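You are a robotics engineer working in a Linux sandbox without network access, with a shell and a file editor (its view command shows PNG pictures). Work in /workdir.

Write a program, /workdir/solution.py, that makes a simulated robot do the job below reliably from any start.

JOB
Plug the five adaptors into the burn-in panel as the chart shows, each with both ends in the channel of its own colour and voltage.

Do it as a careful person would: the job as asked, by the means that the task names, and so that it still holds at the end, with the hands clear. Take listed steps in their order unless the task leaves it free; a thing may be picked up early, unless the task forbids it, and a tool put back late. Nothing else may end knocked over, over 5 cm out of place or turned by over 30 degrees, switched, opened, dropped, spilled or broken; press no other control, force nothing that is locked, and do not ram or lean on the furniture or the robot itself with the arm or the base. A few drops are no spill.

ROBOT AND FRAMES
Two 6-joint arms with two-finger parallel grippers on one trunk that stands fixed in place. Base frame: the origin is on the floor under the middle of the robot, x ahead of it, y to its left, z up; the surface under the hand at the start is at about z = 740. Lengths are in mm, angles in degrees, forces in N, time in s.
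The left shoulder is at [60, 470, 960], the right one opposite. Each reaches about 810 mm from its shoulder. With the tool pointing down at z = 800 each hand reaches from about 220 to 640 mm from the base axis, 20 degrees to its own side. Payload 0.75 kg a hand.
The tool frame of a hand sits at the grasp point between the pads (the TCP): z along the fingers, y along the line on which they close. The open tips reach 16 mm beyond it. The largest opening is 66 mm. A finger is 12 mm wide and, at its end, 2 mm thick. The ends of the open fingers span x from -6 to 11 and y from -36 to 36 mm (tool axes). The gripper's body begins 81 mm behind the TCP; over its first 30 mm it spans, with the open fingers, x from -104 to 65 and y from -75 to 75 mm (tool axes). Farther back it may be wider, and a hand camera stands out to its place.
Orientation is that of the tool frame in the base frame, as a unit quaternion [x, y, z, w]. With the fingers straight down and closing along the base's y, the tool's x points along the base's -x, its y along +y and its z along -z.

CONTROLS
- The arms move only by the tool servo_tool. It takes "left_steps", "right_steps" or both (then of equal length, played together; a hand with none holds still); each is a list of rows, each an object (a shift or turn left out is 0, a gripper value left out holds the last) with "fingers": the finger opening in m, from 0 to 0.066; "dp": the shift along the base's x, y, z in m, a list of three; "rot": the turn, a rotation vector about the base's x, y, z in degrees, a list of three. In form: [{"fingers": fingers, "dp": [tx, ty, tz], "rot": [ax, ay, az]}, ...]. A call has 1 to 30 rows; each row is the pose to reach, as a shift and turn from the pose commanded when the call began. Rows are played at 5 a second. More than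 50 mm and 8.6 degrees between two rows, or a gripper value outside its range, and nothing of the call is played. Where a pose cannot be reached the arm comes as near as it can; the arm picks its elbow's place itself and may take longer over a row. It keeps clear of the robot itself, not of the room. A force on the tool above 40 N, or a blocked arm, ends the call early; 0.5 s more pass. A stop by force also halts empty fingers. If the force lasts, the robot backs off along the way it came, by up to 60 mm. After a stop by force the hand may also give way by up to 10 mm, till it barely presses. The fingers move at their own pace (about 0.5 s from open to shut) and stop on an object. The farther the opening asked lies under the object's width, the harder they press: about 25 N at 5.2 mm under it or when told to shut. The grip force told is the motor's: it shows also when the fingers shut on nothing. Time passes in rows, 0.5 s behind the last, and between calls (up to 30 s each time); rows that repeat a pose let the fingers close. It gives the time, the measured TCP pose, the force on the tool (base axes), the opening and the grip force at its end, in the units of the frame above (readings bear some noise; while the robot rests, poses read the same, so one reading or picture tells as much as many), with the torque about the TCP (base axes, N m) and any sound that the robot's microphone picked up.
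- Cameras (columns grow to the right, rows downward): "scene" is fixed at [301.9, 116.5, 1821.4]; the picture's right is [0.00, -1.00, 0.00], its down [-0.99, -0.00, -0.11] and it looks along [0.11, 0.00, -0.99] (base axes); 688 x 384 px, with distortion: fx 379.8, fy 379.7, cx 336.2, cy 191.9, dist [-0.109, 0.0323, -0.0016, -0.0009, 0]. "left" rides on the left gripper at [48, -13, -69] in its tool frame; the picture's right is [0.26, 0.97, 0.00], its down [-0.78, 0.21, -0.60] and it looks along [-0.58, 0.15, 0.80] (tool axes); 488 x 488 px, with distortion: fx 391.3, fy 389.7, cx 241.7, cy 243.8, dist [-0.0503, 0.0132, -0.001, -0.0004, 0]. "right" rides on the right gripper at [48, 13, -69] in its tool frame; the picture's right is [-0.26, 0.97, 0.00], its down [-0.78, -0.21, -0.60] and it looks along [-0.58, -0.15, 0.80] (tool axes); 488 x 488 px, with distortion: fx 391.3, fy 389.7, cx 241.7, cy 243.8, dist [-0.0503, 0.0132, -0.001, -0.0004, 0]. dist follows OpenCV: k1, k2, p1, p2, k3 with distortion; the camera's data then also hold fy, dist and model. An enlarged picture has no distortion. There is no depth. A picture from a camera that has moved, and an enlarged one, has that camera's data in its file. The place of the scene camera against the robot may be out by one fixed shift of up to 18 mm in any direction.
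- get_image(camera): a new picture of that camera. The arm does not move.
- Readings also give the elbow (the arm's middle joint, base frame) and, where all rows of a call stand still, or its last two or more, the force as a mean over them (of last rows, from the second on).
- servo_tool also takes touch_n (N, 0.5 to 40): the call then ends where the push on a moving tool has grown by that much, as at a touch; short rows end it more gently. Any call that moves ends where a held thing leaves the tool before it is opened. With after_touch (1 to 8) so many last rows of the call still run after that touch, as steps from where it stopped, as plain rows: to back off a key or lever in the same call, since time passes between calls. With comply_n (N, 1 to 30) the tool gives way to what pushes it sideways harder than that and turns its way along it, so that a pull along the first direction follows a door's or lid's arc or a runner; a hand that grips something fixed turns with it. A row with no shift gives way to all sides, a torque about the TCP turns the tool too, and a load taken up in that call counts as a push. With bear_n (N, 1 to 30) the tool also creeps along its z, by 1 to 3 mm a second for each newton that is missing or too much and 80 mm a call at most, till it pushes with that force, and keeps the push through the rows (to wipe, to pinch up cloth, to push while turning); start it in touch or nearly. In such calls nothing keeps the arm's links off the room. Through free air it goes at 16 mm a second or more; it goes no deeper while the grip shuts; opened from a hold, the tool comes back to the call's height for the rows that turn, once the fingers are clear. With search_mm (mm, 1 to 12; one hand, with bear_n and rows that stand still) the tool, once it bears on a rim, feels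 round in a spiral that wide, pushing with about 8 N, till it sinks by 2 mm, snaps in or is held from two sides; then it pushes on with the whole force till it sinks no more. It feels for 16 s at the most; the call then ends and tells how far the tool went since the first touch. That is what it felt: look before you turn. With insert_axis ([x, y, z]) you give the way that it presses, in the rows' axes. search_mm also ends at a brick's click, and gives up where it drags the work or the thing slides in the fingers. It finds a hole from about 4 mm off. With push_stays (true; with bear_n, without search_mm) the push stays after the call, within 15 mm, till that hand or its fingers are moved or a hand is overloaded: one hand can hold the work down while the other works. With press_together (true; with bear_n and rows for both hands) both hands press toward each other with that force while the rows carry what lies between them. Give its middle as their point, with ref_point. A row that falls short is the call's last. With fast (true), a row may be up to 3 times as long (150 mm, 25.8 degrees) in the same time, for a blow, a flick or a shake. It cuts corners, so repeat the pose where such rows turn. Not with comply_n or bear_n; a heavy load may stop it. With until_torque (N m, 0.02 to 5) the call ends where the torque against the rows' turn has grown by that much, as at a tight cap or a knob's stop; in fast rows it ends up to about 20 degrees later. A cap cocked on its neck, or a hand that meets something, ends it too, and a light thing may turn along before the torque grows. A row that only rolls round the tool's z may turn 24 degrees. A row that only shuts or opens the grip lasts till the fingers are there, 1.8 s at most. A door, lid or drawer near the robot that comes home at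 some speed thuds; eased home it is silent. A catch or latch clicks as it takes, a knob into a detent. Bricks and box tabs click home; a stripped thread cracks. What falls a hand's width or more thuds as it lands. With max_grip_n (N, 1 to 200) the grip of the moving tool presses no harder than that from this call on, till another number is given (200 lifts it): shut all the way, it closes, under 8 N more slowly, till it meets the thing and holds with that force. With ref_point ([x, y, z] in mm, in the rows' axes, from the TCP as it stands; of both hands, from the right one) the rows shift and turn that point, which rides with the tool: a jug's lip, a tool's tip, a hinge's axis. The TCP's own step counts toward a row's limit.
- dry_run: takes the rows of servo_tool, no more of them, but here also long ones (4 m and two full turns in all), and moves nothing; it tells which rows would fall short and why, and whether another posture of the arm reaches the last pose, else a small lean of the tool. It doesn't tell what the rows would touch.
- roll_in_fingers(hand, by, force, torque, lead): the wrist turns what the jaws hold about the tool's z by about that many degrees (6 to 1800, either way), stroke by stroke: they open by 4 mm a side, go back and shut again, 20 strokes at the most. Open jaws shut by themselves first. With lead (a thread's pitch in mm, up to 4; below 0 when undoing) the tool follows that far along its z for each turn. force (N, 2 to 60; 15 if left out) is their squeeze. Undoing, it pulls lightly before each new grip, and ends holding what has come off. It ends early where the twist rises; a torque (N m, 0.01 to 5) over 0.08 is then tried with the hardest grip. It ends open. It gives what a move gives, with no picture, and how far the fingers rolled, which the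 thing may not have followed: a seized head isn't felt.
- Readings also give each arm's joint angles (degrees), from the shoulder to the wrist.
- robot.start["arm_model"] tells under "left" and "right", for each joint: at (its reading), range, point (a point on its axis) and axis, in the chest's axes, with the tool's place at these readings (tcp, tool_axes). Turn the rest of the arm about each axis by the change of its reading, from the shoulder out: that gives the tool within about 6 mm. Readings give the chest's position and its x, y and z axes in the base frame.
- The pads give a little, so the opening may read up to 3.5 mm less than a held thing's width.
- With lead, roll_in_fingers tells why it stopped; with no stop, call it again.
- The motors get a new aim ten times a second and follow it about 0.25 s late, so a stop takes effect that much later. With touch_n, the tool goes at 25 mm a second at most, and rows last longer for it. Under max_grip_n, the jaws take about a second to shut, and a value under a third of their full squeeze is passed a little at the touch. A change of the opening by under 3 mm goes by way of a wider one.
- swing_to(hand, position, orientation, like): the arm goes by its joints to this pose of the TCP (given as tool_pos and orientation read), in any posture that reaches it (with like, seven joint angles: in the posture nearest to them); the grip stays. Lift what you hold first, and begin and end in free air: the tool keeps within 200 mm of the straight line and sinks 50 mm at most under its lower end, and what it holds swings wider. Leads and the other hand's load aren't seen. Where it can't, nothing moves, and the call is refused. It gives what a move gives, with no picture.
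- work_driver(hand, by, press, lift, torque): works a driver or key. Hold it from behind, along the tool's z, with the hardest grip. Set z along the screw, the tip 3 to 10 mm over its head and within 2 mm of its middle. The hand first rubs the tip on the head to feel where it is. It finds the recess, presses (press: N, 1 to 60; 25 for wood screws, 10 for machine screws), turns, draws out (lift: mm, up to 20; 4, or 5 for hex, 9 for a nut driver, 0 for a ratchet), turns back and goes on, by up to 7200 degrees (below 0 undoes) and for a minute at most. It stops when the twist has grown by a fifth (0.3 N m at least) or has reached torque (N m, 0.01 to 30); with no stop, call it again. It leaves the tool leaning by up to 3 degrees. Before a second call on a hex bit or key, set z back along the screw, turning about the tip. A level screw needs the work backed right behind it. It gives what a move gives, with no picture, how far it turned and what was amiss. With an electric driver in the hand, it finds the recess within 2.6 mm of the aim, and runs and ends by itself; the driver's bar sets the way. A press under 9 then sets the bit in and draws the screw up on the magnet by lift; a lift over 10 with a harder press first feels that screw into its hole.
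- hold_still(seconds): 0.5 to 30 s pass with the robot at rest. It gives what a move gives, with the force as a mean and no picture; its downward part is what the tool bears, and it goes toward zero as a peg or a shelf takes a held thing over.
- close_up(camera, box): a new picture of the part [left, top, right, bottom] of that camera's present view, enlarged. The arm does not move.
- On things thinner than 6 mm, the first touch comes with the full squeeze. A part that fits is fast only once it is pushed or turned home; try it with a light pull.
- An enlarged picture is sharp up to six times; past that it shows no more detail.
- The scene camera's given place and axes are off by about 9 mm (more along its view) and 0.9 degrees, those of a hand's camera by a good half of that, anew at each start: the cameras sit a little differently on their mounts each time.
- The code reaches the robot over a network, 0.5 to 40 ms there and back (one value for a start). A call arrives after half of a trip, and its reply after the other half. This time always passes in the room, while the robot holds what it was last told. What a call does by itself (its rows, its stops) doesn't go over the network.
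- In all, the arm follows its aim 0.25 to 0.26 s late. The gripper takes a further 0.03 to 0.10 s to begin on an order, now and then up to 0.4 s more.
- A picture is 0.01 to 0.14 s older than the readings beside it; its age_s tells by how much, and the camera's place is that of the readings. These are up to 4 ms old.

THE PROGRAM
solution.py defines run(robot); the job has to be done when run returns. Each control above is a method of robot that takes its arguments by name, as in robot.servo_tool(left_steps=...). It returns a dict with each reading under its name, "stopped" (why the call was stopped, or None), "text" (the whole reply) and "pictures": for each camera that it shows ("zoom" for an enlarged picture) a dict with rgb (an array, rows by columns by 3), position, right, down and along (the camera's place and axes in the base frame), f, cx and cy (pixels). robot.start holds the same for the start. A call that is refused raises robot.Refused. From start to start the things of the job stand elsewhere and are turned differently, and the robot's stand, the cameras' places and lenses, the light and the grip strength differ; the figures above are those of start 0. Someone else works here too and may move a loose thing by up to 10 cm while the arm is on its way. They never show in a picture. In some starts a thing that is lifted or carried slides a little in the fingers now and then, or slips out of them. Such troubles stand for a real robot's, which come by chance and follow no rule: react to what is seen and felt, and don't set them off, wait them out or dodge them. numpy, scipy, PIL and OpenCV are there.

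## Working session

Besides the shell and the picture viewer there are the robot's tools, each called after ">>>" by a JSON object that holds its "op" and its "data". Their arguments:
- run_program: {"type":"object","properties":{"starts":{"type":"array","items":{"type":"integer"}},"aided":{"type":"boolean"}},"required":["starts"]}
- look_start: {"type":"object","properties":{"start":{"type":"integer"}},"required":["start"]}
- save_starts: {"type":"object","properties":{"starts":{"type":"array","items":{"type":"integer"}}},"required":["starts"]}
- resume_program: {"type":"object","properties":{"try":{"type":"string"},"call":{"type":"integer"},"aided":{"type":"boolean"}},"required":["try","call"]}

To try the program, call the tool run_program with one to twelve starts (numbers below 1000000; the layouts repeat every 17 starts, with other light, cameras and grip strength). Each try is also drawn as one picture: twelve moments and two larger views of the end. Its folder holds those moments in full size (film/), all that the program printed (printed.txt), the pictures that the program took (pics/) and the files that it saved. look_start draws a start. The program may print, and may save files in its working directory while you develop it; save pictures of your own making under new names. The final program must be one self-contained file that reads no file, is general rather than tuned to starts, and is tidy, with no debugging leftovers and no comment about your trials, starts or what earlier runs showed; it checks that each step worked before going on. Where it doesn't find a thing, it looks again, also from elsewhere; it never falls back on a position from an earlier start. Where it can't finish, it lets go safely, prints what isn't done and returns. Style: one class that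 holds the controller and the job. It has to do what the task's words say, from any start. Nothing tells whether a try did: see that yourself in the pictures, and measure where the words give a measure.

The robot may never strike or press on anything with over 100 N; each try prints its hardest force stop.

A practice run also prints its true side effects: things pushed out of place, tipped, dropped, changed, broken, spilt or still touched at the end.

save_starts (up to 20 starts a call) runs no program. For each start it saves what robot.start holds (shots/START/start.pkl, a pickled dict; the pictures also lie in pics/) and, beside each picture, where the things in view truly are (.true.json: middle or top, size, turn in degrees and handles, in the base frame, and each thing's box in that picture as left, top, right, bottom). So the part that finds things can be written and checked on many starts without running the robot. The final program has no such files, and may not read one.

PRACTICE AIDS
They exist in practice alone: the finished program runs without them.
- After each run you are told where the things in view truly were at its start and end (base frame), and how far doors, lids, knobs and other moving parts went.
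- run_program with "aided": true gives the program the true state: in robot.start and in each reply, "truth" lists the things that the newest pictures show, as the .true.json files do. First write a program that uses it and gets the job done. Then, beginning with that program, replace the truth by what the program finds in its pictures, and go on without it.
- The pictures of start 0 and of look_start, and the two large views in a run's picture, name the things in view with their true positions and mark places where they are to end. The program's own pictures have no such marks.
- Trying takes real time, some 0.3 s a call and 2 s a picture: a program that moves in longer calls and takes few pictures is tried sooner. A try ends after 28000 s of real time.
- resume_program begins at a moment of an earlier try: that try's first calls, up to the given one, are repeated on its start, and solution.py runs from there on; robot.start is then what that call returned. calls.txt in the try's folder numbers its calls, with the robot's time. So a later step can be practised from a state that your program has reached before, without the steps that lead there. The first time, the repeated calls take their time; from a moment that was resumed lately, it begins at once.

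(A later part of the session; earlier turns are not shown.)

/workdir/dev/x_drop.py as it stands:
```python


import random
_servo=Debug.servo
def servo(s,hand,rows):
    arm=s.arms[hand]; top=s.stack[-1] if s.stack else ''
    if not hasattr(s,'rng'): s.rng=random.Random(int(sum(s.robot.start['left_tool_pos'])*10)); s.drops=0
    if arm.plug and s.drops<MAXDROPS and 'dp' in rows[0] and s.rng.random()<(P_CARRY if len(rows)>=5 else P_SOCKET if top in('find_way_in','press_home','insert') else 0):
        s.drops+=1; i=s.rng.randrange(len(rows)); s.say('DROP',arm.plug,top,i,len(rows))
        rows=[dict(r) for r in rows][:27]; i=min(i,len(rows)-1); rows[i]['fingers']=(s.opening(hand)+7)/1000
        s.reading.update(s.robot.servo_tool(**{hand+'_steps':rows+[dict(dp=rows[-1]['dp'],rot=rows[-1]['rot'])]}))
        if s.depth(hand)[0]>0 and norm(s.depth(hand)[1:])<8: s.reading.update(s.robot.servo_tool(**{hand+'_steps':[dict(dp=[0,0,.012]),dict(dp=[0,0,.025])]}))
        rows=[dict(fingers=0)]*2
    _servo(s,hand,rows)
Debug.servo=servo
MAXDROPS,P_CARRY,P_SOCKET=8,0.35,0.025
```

```bash
cd /workdir/dev; wc -l core.py job.py debug.py x_drop.py; cat ed.py; cat core.py
```

```text
  710 core.py
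  789 job.py
   58 debug.py
   16 x_drop.py
 1573 total
class F:
    def __init__(f,name): f.name=name; f.s=open(name).read()
    def rep(f,a,b):
        assert f.s.count(a)==1,(f.s.count(a),a)
        f.s=f.s.replace(a,b); f.save()
    def between(f,a,b,new):
        i=f.s.index(a); j=f.s.index(b,i); f.s=f.s[:i]+new+f.s[j:]; f.save()
    def save(f): open(f.name,'w').write(f.s)
core,job,debug=F('core.py'),F('job.py'),F('debug.py')
"""Plugs the five adaptors into the burn-in panel, each with both ends in its own channel.

All places are in the panel's frame (mm): the origin lies on the table under the middle of its
face, x points into it, y to the left, z up.  The hand cameras measure where they are from the
print on that face, and where the fingers and plugs are from their outlines.
"""
from collections import namedtuple
from itertools import permutations, product
from types import SimpleNamespace

import cv2
import numpy as np
from numpy.linalg import inv, norm
from scipy.ndimage import gaussian_filter1d
from scipy.sparse import diags
from scipy.sparse.csgraph import dijkstra
from scipy.spatial.transform import Rotation

HANDS = ("left", "right")
COLOURS = ("white", "blue", "black", "yellow", "red")      # 5, 9, 12, 15 and 24 V, from the left
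CHANNEL_PITCH, SOCKET_HEIGHT, PANEL_HEIGHT, PANEL_HALF_WIDTH = 124.0, 54.6, 133.0, 312.0
BOLD, FAINT, THIN = range(3)                               # the print has bold edges, faint edges and thin lines

# A plug's frame lies in the middle of its body's front face, with x along the pins.
Shape = namedtuple("Shape", "length half_width half_height chamfer pins socket grip_back grip_down")
SHAPES = {"mains": Shape(42.0, 16.0, 12.0, 1.5, 16.0, 30.0, 22.0, 4.0),
          "load": Shape(28.0, 6.4, 6.4, 1.0, 10.0, -30.0, 14.0, 2.5)}
LEAD_LENGTH = 410.0
TABLE_LIGHT = 0.45                                         # against the bare face of the panel

# A part of the table: how far it reaches ahead of a point x, y and to its left, seen along yaw.
Area = namedtuple("Area", "y x yaw ahead left", defaults=(-110, 0, (-120, 40), (-120, 120)))

# A hand's frame has the tool's axes and lies between the finger tips.
TIPS = np.array([2.3, 0.0, 17.5])
JOINTS = [0, 1, 3, 4, 5, 6]
STICK_BAND = np.radians([0.33, 0.0, 0.2, 0.1, 0.08, 0.08])         # how far a sliding joint trails its aim,
LOAD_BAND = np.radians([0.0, 0.15, 0.11, 0.1, 0.1, 0.0]) / 100     # and farther for each mm of gravity's lever
STIFFNESS = np.array([172e3, 172e3, 166e3, 57e3, 57e3, 57e3])      # N mm per radian
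OPEN, PINCH, FINGER_PLAY = 66.0, 22.0, 8.0
CRUISE = 92.0                                                      # finger tips above all plugs and leads
SURVEY = (230, 80, -70, -180, -310)                                # the y of views that show the whole bench
TRIES = 14                                                         # at each plug
MAP_X, MAP_Y = np.arange(-380, 0, 1.0), np.arange(-480, 480, 1.0)
MAP = MAP_X[:, None] + 1j * MAP_Y                                  # the points of the table, as x + iy


# ---------------------------------------------------------------- geometry

def frame(position=(0, 0, 0), rotation=np.eye(3)):
    pose = np.eye(4)
    pose[:3, :3], pose[:3, 3] = rotation, position
    return pose


def turn(degrees):
    return cv2.Rodrigues(np.radians(np.array(degrees, float)))[0]


def turn_of(rotation):
    return Rotation.from_matrix(rotation[:3, :3]).as_rotvec(degrees=True)


def twist(x):
    return frame(x[:3], turn(x[3:6]))


def carry(pose, points):
    return np.asarray(points, float) @ pose[:3, :3].T + pose[:3, 3]


def ramp(x, zero, one):
    return np.clip((x - zero) / (one - zero), 0, 1)


def attitude(yaw, tilt):
    """The tool pointing down, leant by tilt so that the fingers point ahead, and turned by yaw."""
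    return turn((0, 0, yaw)) @ turn((0, -tilt, 0)) @ np.diag([-1.0, 1.0, -1.0])


def heading(pose):
    """The yaw of a hand."""
    return np.degrees(np.arctan2(-pose[0, 1], pose[1, 1]))


def socket_pose(colour, kind):
    return frame((0, lane(colour) + SHAPES[kind].socket, SOCKET_HEIGHT))


def angles_of(pose):
    """Yaw, pitch and roll."""
    return np.degrees([np.arctan2(pose[1, 0], pose[0, 0]), -np.arcsin(pose[2, 0]), np.arctan2(pose[2, 1], pose[2, 2])])


def rolled(pose, degrees):
    return pose @ frame(rotation=turn((degrees, 0, 0)))


def middle_of(kind, pose):
    return carry(pose, (-SHAPES[kind].length / 2, 0, 0))


def tail_of(kind, pose):
    """Where the lead leaves a plug's sleeve, as x + iy."""
    return complex(*carry(pose, (-SHAPES[kind].length - 12, 0, 0))[:2])


def lying(kind, x, y, yaw, pitch=0, roll=0, lift=0):
    """The frame of a plug that lies on the table with the middle of its body at x, y."""
    pose = rolled(frame((x, y, 0), turn((0, 0, yaw)) @ turn((0, pitch, 0))), roll) @ frame((SHAPES[kind].length / 2, 0, 0))
    return frame((0, 0, lift - carry(pose, SOLIDS[kind])[:, 2].min())) @ pose


def righted(kind, pose):
    """The same plug with a roll from -45 to 135 degrees: an adaptor fits either way up, a barrel at any roll."""
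    roll = angles_of(pose)[2]
    return rolled(pose, -roll if kind == "load" else -180 * ((roll + 45) // 180))


def on_its_side(pose):
    return angles_of(pose)[2] > 45


def holds_on(kind, place, tilt):
    """The ways to hold a plug that lies so, each with its cost, as the hand's frame in the plug's.
    Those near this tilt are best; the steep ones are for a plug that lies near the robot."""
    shape, across = SHAPES[kind], rolled(np.eye(4), -90 * on_its_side(place))
    ways = [(abs(other - tilt) / 12, other) for other in range(12, 43, 3)] + [(4 - other / 8, other) for other in (4, -4, -12)]
    return [(cost, across @ frame((-shape.grip_back, 0, -shape.grip_down), attitude(0, other))) for cost, other in sorted(ways)]


def width_in(kind, hold):
    """How wide a plug is between fingers that hold it so."""
    return 2 * (SHAPES[kind].half_width if abs(hold[1, 1]) > 0.7 else SHAPES[kind].half_height)


def off_the_table(pose, opening):
    """The hand's pose, raised as far as the open fingers need."""
    return frame((0, 0, max(0, 0.5 - carry(pose, np.vstack(finger_solids(opening)))[:, 2].min()))) @ pose


def lane(colour):
    """The y of the middle of a channel, along which its lead hangs once it is plugged in."""
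    return (2 - COLOURS.index(colour)) * CHANNEL_PITCH


def box(xs, ys, zs):
    return np.array([[x, y, z] for x in xs for y in ys for z in zs], float)


def plug_solid(shape, radius=4.0):
    arc = np.radians(np.arange(0, 91, 18))
    rings = ((0, shape.chamfer), (-shape.chamfer, 0), (shape.chamfer - shape.length, 0), (-shape.length, shape.chamfer))
    return np.vstack([np.c_[0 * arc + x, sy * (shape.half_width - radius + (radius - inset) * np.cos(arc)),
                            sz * (shape.half_height - radius + (radius - inset) * np.sin(arc))]
                      for x, inset in rings for sy in (-1, 1) for sz in (-1, 1)])


def sleeve_solid(shape):
    """The black cone from which the lead comes, its wide end first."""
    arc = np.arange(16) * np.pi / 8
    return np.vstack([np.c_[0 * arc - shape.length - back, radius * np.cos(arc), radius * np.sin(arc) - 0.35]
                      for back, radius in ((0, 3.85), (10, 2.6))])


def finger_solids(opening, length=35.0):
    return [np.array([[x, side * (opening / 2 + y), -d] for d in (0, length)
                      for y, flare in ((0.29 + 0.076 * d, 0.31), (2.07 + 0.38 * d, 0.22))
                      for x in (-5.05 - 0.31 * d, 5.05 + flare * d)]) for side in (-1, 1)]


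def panel_print():
    """Points on the edges of the print: place, direction (the dark side to its left), and sort."""
    rows = []

    def line(start, end, count, sort=BOLD):
        start, way = np.array(start, float), np.subtract(end, start)
        rows.extend([*(start + way * (i + 0.5) / count), *(way / norm(way)), sort] for i in range(count))

    def rectangle(y0, y1, z0, z1, corner, across, upright, sort=BOLD):
        line((y0 + corner, z0), (y1 - corner, z0), across, sort)
        line((y1, z0 + corner), (y1, z1 - corner), upright, sort)
        line((y1 - corner, z1), (y0 + corner, z1), across, sort)
        line((y0, z1 - corner), (y0, z0 + corner), upright, sort)

    for colour in COLOURS:
        _, y, z = socket_pose(colour, "mains")[:3, 3]
        rectangle(y - 19.15, y + 18.85, z - 16.9, z + 17.1, 3, 8, 8, THIN)                          # the mains plate
        rectangle(y - 5.0, y + 25.1, z + 34.1, z + 53.3, 1.5, 6, 4, THIN if colour == "white" else BOLD)    # the swatch
        for slot in (y - 6.35, y + 6.35):
            rectangle(slot - 1.6, slot + 1.6, z - 4, z + 4, 0.8, 1, 3)
        _, y, z = socket_pose(colour, "load")[:3, 3]
        rows.extend([y + 8.9 * np.cos(a), z + 0.3 + 8.9 * np.sin(a), -np.sin(a), np.cos(a), BOLD]
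                    for a in np.arange(20) * np.pi / 10)
        y = lane(colour)
        rectangle(y + 59.1, y - 59.1, 14, 86, 0, 0, 10, FAINT)                                      # the channel's sides
        for right, left in ((40.3, 48.65), (28.5, 30.1), (19.8, 26.75), (-14.75, -13.0), (-40.4, -38.6)):
            rectangle(y + right, y + left, 21.5, 26, 0, 0, 2)                                       # MAINS, LOAD
        y -= 27.8 if colour in COLOURS[:2] else 36.1
        for start, end, count in (((3.05, 91), (8.55, 106), 4), ((-8.55, 106), (-3.05, 91), 4),     # the V
                                  ((4.3, 106), (2.15, 99), 2), ((-2.15, 99), (-4.3, 106), 2)):
            line(np.add(start, (y, 0)), np.add(end, (y, 0)), count)
    line((-308, SOCKET_HEIGHT + 61.3), (308, SOCKET_HEIGHT + 61.3), 80)
    line((308, SOCKET_HEIGHT - 52.5), (-308, SOCKET_HEIGHT - 52.5), 60)
    rows = np.array(rows, float)
    return np.c_[0 * rows[:, 0], rows[:, :2]], np.c_[0 * rows[:, 0], rows[:, 2:4]], rows[:, 4]


SOLIDS = {kind: plug_solid(shape) for kind, shape in SHAPES.items()}
SLEEVES = {kind: sleeve_solid(shape) for kind, shape in SHAPES.items()}
PRINT_POINTS, PRINT_WAYS, PRINT_SORTS = panel_print()
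GRIPPER_BODY = np.vstack([box(np.linspace(-102, -40, 8), (-22, 22), [-98]), box([-20], (-75, 75), [-80]), box([65], (-25, 25), [-90]),
                          *(box([-7.5 - 0.31 * d], (-20, 20), [-d]) for d in (70, 78, 90))])     # and the fingers' roots
PANEL_SOLID = box((0, 120), np.linspace(-1, 1, 65) * (PANEL_HALF_WIDTH + 4), (0, PANEL_HEIGHT))


def rows_along(path, pace):
    """Rows for servo_tool that go straight from pose to pose of the path, at about pace mm a row."""
    legs = [(start, end[:3, 3] - start[:3, 3], turn_of(end @ inv(start))) for start, end in zip(path, path[1:])]
    counts = np.array([max(norm(shift) / pace, norm(rotation) / 6, 0.1) for _, shift, rotation in legs])
    counts = np.ceil(counts * min(1, (30 - len(legs)) / counts.sum())).astype(int)
    return [{"dp": ((start[:3, 3] + shift * i / count - path[0][:3, 3]) / 1000).tolist(),
             "rot": turn_of(turn(rotation * i / count) @ start[:3, :3] @ path[0][:3, :3].T).tolist()}
            for (start, shift, rotation), count in zip(legs, counts) for i in range(1, count + 1)]


def wrist_bend(joints):
    """By how many degrees the wrist is bent down from the line of the forearm.  It locks when straight."""
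    return np.degrees(joints[4]) * np.cos(joints[3])


def joint_step(jacobian, start, end):
    """The small turn of the joints that takes the tool from one pose to another, and how far that is."""
    weight = np.array([1, 1, 1, 200, 200, 200.0])
    way, jacobian = weight * np.r_[(end - start)[:3, 3], np.radians(turn_of(end @ inv(start)))], jacobian * weight[:, None]
    return np.linalg.solve(jacobian.T @ jacobian + 10 * np.eye(6), jacobian.T @ way), norm(way)


def adjust(residuals, x, sigma, scale, rounds=4):
    """Robust least squares, with a prior of spread sigma round zero; gives x, residuals, covariance."""
    x, sigma = np.array(x, float), np.array(sigma, float)
    for _ in range(rounds):
        r = residuals(x)
        jacobian = np.array([(residuals(x + 0.01 * e) - r) * 100 for e in np.eye(len(x))]).T
        weight = 1 / (1 + (r / scale) ** 2) ** 2 / scale ** 2
        hessian = jacobian.T @ (jacobian * weight[:, None]) + np.diag(sigma ** -2.0)
        x = x - np.linalg.solve(hessian, jacobian.T @ (weight * r) + x / sigma ** 2)
    return x, residuals(x), inv(hessian)


# ---------------------------------------------------------------- pictures

def make_view(picture):
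    """A picture without distortion, with its lens and the camera's pose as the arm reads it."""
    lens = np.array([[picture["f"], 0, picture["cx"]], [0, picture.get("fy", picture["f"]), picture["cy"]], [0, 0, 1.0]])
    rgb = np.asarray(picture["rgb"])
    if picture.get("dist") is not None:
        maps = cv2.initUndistortRectifyMap(lens, np.array(picture["dist"], float), None, lens, rgb.shape[1::-1], cv2.CV_32FC1)
        rgb = cv2.remap(rgb, *maps, cv2.INTER_CUBIC, borderMode=cv2.BORDER_REPLICATE)
    axes = Rotation.from_matrix(np.array([picture["right"], picture["down"], picture["along"]]).T).as_matrix()
    return SimpleNamespace(rgb=rgb.astype(np.float32), dim=rgb.min(2).astype(np.float32), lens=lens,
                           read=frame(picture["position"], axes), hidden=np.zeros(rgb.shape[:2], np.uint8))


def pixels(view, to_camera, points):
    seen = carry(to_camera, points)
    return seen[..., :2] / np.maximum(seen[..., 2:], 5.0) * np.diag(view.lens)[:2] + view.lens[:2, 2]


def sample(image, uv):
    uv = uv.astype(np.float32)
    if uv.ndim == 2:
        return sample(image, uv[None])[0] if len(uv) else image[0, :0]
    return cv2.remap(image, uv[..., 0], uv[..., 1], cv2.INTER_LINEAR, borderMode=cv2.BORDER_REPLICATE)


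def within(view, uv, margin=3):
    return ((uv > margin) & (uv < np.array(view.dim.shape[::-1]) - 1 - margin)).all(-1)


def cover(view, solids, grow):
    """The mask of what convex solids, each given with its pose in the camera, hide."""
    mask = np.zeros(view.dim.shape, np.uint8)
    for to_camera, corners in solids:
        corners = corners[carry(to_camera, corners)[:, 2] > 5]
        if len(corners):
            cv2.fillConvexPoly(mask, cv2.convexHull(np.clip(pixels(view, to_camera, corners), -9999, 9999).astype(np.int32)), 1)
    return cv2.dilate(mask, np.ones((2 * grow + 1,) * 2, np.uint8))


def profiles(image, uv, normals, reach):
    steps = np.arange(-reach, reach + 0.1, 0.5)
    rays = uv[:, None] + steps[None, :, None] * normals[:, None]
    return steps, sum(sample(image, rays + k * (normals[:, ::-1] * [1, -1])[:, None]) for k in (-1, 0, 1)) / 3


def peaks(steps, score):
    at, rows = np.clip(score.argmax(1), 1, len(steps) - 2), np.arange(len(score))
    before, top, after = score[rows, at - 1], score[rows, at], score[rows, at + 1]
    shift = 0.25 * np.clip((before - after) / np.minimum(before - 2 * top + after, -1e-9), -1, 1)
    return steps[at] + shift, np.where((top >= before) & (top >= after), top, 0)
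< truncated lines 317-465 >
...          plane = carry(frame((distance, 100, 805), turn((roll, 0, 0))), np.dstack([0 * y, y, z]))
            uv = pixels(view, inv(view.read), plane)
            score = cv2.matchTemplate(cv2.GaussianBlur(sample(view.dim, uv), (0, 0), 1), template, cv2.TM_CCOEFF_NORMED)
            whole = cv2.erode(within(view, uv, 0).astype(np.uint8), np.ones(template.shape), anchor=(0, 0))
            score *= whole[:score.shape[0], :score.shape[1]]
            i, j = np.unravel_index(score.argmax(), score.shape)
            matches.append((score[i, j], plane[i, j], uv[[i, i, i + rows - 1, i + rows - 1], [j, j + columns - 1, j + columns - 1, j]]))
    best = None
    for _, place, uv in sorted(matches, key=lambda match: -match[0])[:3]:
        for colour in COLOURS:
            points = carry(socket_pose(colour, "mains"), corners)
            camera, middle = frame(points[0] - place) @ view.read, frame(points.mean(0))
            x, _, _ = adjust(lambda x: (pixels(view, inv(camera) @ middle @ twist(x) @ inv(middle), points) - uv).ravel(),
                             np.zeros(6), [30, 30, 30, 4, 4, 4], 4)
            fit = track_panel(view, middle @ inv(twist(x)) @ inv(middle) @ camera, [20, 20, 20, 4, 4, 4],
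                              (8, 8, 6, 5, 4, 3, 2), pivot=(0, 0, 250))
            if fit.count > (best.count if best else 80) and swatches_agree(view, fit.camera):
                best = fit
    return best


# ---------------------------------------------------------------- solids in a picture

def outline(view, to_camera, corners, gap=5.0):
    """Points on a convex solid's outline, their outward normals, and the corners they lie between."""
    uv = pixels(view, to_camera, corners)
    first = cv2.convexHull(uv.astype(np.float32), returnPoints=False).ravel()
    second = np.roll(first, -1)
    sides = uv[second] - uv[first]
    lengths = norm(sides, axis=1) + 1e-9
    normals = sides[:, ::-1] * [1, -1] / lengths[:, None]
    normals *= np.sign((normals * (uv[first] - uv[first].mean(0))).sum(1))[:, None]
    ends = np.r_[0, np.cumsum(lengths)]
    places = np.arange(gap / 2, min(ends[-1], 5000), gap)
    side = np.searchsorted(ends, places) - 1
    first, second, part = first[side], second[side], (places - ends[side]) / lengths[side]
    depth = np.maximum(carry(to_camera, corners)[:, 2], 5)
    part = (part * depth[first] / (part * depth[first] + (1 - part) * depth[second]))[:, None]
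    return corners[first] * (1 - part) + corners[second] * part, normals[side], np.minimum(first, second)


def outline_marks(view, uv, normals, like, reach):
    """Where, along each normal, the solid's colour ends; and whether it does."""
    steps, share = profiles(like, uv, normals, reach + 4)
    slope = norm(gaussian_filter1d(profiles(view.colour, uv, normals, reach + 4)[1], 1.5, axis=1, order=1), axis=2)
    drop = np.clip(share[:, :-10] - share[:, 10:], 0, 1)
    score = np.sqrt(slope[:, 5:-5] / (slope.max(1, keepdims=True) + 1e-6) * drop) * (drop > 0.3)
    offset, strength = peaks(steps[5:-5], score * np.exp(-0.25 * (steps[5:-5] / reach) ** 2))
    return uv + normals * offset[:, None], strength > 0.35


def fit_solids(view, placed, parts, sigma, reaches, hidden=None):
    """Fits the parameters x of placed(x), a pose in the camera, to the outlines of some solids.
    Each part is a solid, the likeness of its colour, and how many of its corners lie on sides that show."""
    x = np.zeros(len(sigma))
    for reach in reaches:
        columns, whole = [], 0
        for solid, like, corners_used in parts:
            points, normals, corner = outline(view, placed(x), solid)
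            uv = pixels(view, placed(x), points)
            whole += (corner < corners_used).sum()
            shown = within(view, uv, 5) & (corner < corners_used)
            if hidden is not None:
                shown &= sample(hidden, uv) == 0
            if shown.any():
                columns.append((points[shown], normals[shown], *outline_marks(view, uv[shown], normals[shown], like, reach)))
        if sum(len(column[0]) for column in columns) < 6:
            return SimpleNamespace(x=x, count=0, share=0.0, shown=0.0)
        points, normals, marks, found = map(np.concatenate, zip(*columns))
        points, normals, marks = points[found], normals[found], marks[found]
        x, r, _ = adjust(lambda x: ((pixels(view, placed(x), points) - marks) * normals).sum(1), x, sigma, max(0.8, reach / 3))
    count = int((abs(r) < 1.3).sum())
    return SimpleNamespace(x=x, count=count, share=count / len(found), shown=len(found) / whole)


def find_mount(view, rated):
    """The camera's pose on the hand, from the outline of the open fingers; None where that does not fit."""
    black, solids = likeness(view.tints, "black"), finger_solids(OPEN)
    points, normals, corners = map(np.concatenate, zip(*(outline(view, inv(rated), solid) for solid in solids)))
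    points, normals, shifts = points[corners < 4], normals[corners < 4], box(*[np.arange(-22, 23, 2)] * 3)
    uv = pixels(view, inv(rated), points - shifts[:, None])
    contrast = (sample(black, uv - 7 * normals) - sample(black, uv + 7 * normals)) * within(view, uv, 7)
    shift = shifts[contrast.sum(1).argmax()]

    def mounted(x):
        return frame(shift + x[:3]) @ rated @ frame(rotation=turn(x[3:]))

    fit = fit_solids(view, lambda x: inv(mounted(x)), [(solid, black, 4) for solid in solids],
                     [4, 4, 4, 0.3, 0.3, 0.3], (12, 8, 5, 3, 2))
    return mounted(fit.x) if fit.share > 0.66 else None


def table_pixels(view, xs, ys, z):
    x, y = np.meshgrid(xs, ys, indexing="ij")
    points = np.dstack([x, y, 0 * x + z])
    uv = pixels(view, inv(view.camera), points)
    return uv, within(view, uv, 0) & (carry(inv(view.camera), points)[..., 2] > 20)


def plug_candidates(view, like, kind):
    """Places and turns at which the colour's patch has the plug's outline, best first."""
    shape, eye = SHAPES[kind], view.camera[:3, 3]
    height, free = shape.half_height, 1 - view.off_table.astype(np.float32)
    uv, shown = table_pixels(view, MAP_X[::2], MAP_Y[::2], height)
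    patch = sample(like * free, uv) * shown
    blobs = cv2.GaussianBlur(patch, (0, 0), shape.half_width / 3.5) - 0.7 * cv2.GaussianBlur(patch, (0, 0), shape.half_width)
    tops = np.argwhere((blobs == cv2.dilate(blobs, np.ones((int(shape.half_width) | 1,) * 2))) & (blobs > 0.2))
    radius, play = int(0.8 * shape.length + 1.2 * height), 12
    grid = np.arange(-radius - play, radius + play + 1.0)
    found = []
    for i, j in tops[np.argsort(-blobs[tuple(tops.T)])][:12]:
        middle = np.array([MAP_X[2 * i], MAP_Y[2 * j]])
        uv, shown = table_pixels(view, middle[0] + grid, middle[1] + grid, height)
        local = (sample(like, uv) - 0.5) * sample(free, uv) * shown
        best = (0,)
        for yaw in range(-90, 90, 10):
            corners = carry(lying(kind, *middle, yaw), SOLIDS[kind])
            shadow = (eye + (corners - eye) * (height - eye[2]) / (corners[:, 2:] - eye[2]))[:, :2] - middle + radius
            body = np.zeros((2 * radius + 1,) * 2, np.uint8)
            cv2.fillConvexPoly(body, cv2.convexHull(np.round(shadow[:, ::-1] * 8).astype(np.int32)), 1, shift=3)
            ring = cv2.dilate(body, np.ones((9, 9))) - body
            score = cv2.matchTemplate(local, (body / body.sum() - ring / max(ring.sum(), 1)).astype(np.float32), cv2.TM_CCORR)
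            at = np.unravel_index(score.argmax(), score.shape)
            best = max(best, (score[at], *(middle + at - play), yaw))
        if best[0] > 0.5:
            found.append(best)
    return sorted(found, reverse=True)


def fit_plug(view, plug, posed, sigma, reaches, hidden):
    """Fits posed(x), a plug's pose, to its outline, which is sought within each reach (mm) in turn."""
    colour, kind = plug
    to_camera = inv(view.camera)
    scale = view.lens[0, 0] / norm(middle_of(kind, to_camera @ posed(np.zeros(6))))
    parts = [(SOLIDS[kind], likeness(view.tints, colour), np.inf)]
    parts += [(SLEEVES[kind], likeness(view.tints, "black"), 16)] if colour != "black" else []
    fit = fit_solids(view, lambda x: to_camera @ posed(x), parts, sigma, [2 + reach * scale for reach in reaches], hidden)
    fit.pose = posed(fit.x)
    return fit


def fit_near(view, plug, poses, sigma, reaches, hidden):
    """The best fit of a plug that is shifted and turned, within sigma, from one of these poses."""
    middle = frame((-SHAPES[plug[1]].length / 2, 0, 0))
    if plug[1] == "load":
        poses, sigma = [rolled(pose, roll) for pose in poses for roll in (0, 45)], [*sigma[:3], 12, *sigma[4:]]
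    fit = max((fit_plug(view, plug, lambda x: pose @ middle @ twist(x) @ inv(middle), sigma, reaches, hidden) for pose in poses),
              key=lambda fit: fit.count)
    fit.pose = righted(plug[1], fit.pose)
    return fit


def fit_lying(view, plug, pose):
    """Fits a plug on the table near this pose.  Its lead may have rolled it, or lie under it."""
    kind, eye = plug[1], view.camera[:3, 3]
    middle, (yaw, _, first) = middle_of(kind, pose), angles_of(pose)
    lift = 0.3 if view.anchored else 3
    guesses = [(0, [5, 5, 10, 0.1, 12 if kind == "load" else 0.1, lift])]
    guesses += [(roll, [5, 5, 10, 4, 10, lift + 0.7]) for roll in ((45, 0) if kind == "load" else (first, 90, 20, -20, 50, -50))]
    best = None
    for roll, sigma in guesses:
        x, y, _ = eye + (middle - eye) * (middle_of(kind, lying(kind, 0, 0, 0, 0, roll))[2] - eye[2]) / (middle[2] - eye[2])
        fit = fit_plug(view, plug, lambda change: lying(kind, *(change + (x, y, yaw, 0, roll, 0))), sigma, (4, 2, 1, 0), view.off_table)
        best = fit if best is None or fit.share > max(0.55, best.share + 0.08) else best
        if best.share > 0.78:
            break
    best.pose = righted(kind, best.pose)
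    return best


def filled(view, plug, pose):
    """How much of the plug's outline at this pose has its colour."""
    inside = cover(view, [(inv(view.camera) @ pose, SOLIDS[plug[1]])], 0) > view.off_table
    return likeness(view.tints, plug[0])[inside].sum() / max(inside.sum(), 1)


def lead_cue(view, plug, pose):
    """How much the picture shows of a black sleeve and a lead behind the plug: 0 to 1, or None."""
    colour, kind = plug
    shape, to_camera = SHAPES[kind], inv(view.camera) @ rolled(pose, -angles_of(pose)[2])
    hidden = view.off_table | cover(view, [(inv(view.camera) @ pose, SOLIDS[kind])], 1)
    fan = box([-1], np.linspace(-0.45, 0.45, 19), np.linspace(-0.3, 0, 3) * (kind == "mains"))
    shares = []
    for shade, distances, spread in (("black", (3, 5, 7), 0.3), (colour, (20, 24, 28, 32), 1)):
        uv = pixels(view, to_camera, np.array(distances)[:, None, None] * fan * [1, spread, spread] - [shape.length, 0, 0])
        shown = (within(view, uv) & (sample(hidden, uv) == 0)).mean(1) > 0.7
        shares.extend(sample(likeness(view.tints, shade), uv).max(1)[shown])
    return np.mean(shares) if len(shares) > 1 else None


def find_lying(view, plug, expected=None):
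    """The best match for a plug that lies on the table, or None.  Less will do at an expected place."""
    colour, kind = plug
    best = None
    for score, x, y, yaw in plug_candidates(view, likeness(view.tints, colour), kind)[:3]:
        fit = fit_lying(view, plug, lying(kind, x, y, yaw))
        ways = (fit.pose, fit.pose @ frame((-SHAPES[kind].length, 0, 0), turn((0, 0, 180))))
        cues = [0.5 if cue is None else cue for cue in (lead_cue(view, plug, way) for way in ways)]
        way = np.argmax([cue + 0.3 * pose[0, 0] for cue, pose in zip(cues, ways)])
        fit.pose, fit.score = righted(kind, ways[way]), score + fit.share * fit.shown + 0.5 * cues[way]
        if expected is not None and norm((fit.pose - expected)[:2, 3]) < 15:
            fit.score += 0.45
        if fit.score > (best.score if best else 1.76):
            best = fit
    return best


# ---------------------------------------------------------------- leads

def on_map(image, points):
    """What a map of the table holds at points given as x + iy."""
    return sample(image, np.stack([points.imag - MAP_Y[0], points.real - MAP_X[0]], -1))


def trace_lead(table, colour, start, goal):
    """The lead's course, as x + iy, from a point to a part of the map: the way that keeps best to its colour."""
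    own = cv2.GaussianBlur(likeness(table, colour), (0, 0), 0.8)
    cost = (0.2 + 10 * (1 - own) ** 2 + 15 * likeness(table, "table") * (1 - own)).ravel()
    steps = {1: 1, len(MAP_Y): 1, len(MAP_Y) - 1: 2 ** 0.5, len(MAP_Y) + 1: 2 ** 0.5}
    graph = diags([(cost[step:] + cost[:-step]) * length for step, length in steps.items()], list(steps))
    first = abs(MAP - start).argmin()
    costs, before = dijkstra(graph, directed=False, indices=first, return_predecessors=True)
    cells = [np.where(goal.ravel(), costs, np.inf).argmin()]
    while cells[-1] != first:
        cells.append(before[cells[-1]])
    return gaussian_filter1d(MAP.ravel()[cells[::-1]], 3, mode="nearest")


def crossings_of(table, colours, leads):
    """Where two leads cross: how far along each of them, and which of the two lies on top."""
    def straddles(lead, other):
        sides = ((other[None] - lead[:-1, None]) * np.diff(lead).conj()[:, None]).imag > 0
        return sides[:, 1:] != sides[:, :-1]

    along = np.argwhere(straddles(*leads) & straddles(*leads[::-1]).T)
    shares = [on_map(cv2.GaussianBlur(likeness(table, colour), (0, 0), 0.8), leads[0][along[:, 0]]) for colour in colours]
    return along, (shares[1] > shares[0]).astype(int)


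def end_labels(along, tops):
    """Fox's colouring of two leads: a lead's label is mirrored in the other's wherever it passes under it.
    Gives the labels at the four ends.  The leads are unlinked if each has the same label at both its ends."""
    dips = [np.sort(along[tops != lead, lead]) for lead in (0, 1)]
    firsts, count = (0, len(dips[0]) + 1), len(tops)
    system = np.zeros((count + 2,) * 2)
    for row, (at, top) in enumerate(zip(along, tops)):
        over, under = (firsts[lead] + np.searchsorted(dips[lead], at[lead]) for lead in (top, 1 - top))
        system[row, [under, under + 1, over]] = 1, 1, -2
    system[[count, count + 1], firsts] = 1
    return np.linalg.lstsq(system, np.eye(count + 2)[-1], rcond=None)[0][[0, firsts[1] - 1, firsts[1], -1]]


def link_after(labels, first, second):
    """How far two leads stay linked, their ends lying in a row with these labels, once the first end
    has been carried past the second, the second past the first, and both back to their places."""
    labels, side = list(labels), np.sign(second - first)
    for start, end in ((first, second), (second - side, second), (second - side, first)):
        step = 1 if end > start else -1
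        for at in range(start, end, step):
            labels[at], labels[at + step] = 2 * labels[at] - labels[at + step], labels[at]
    return abs(labels[0] - labels[1])
```

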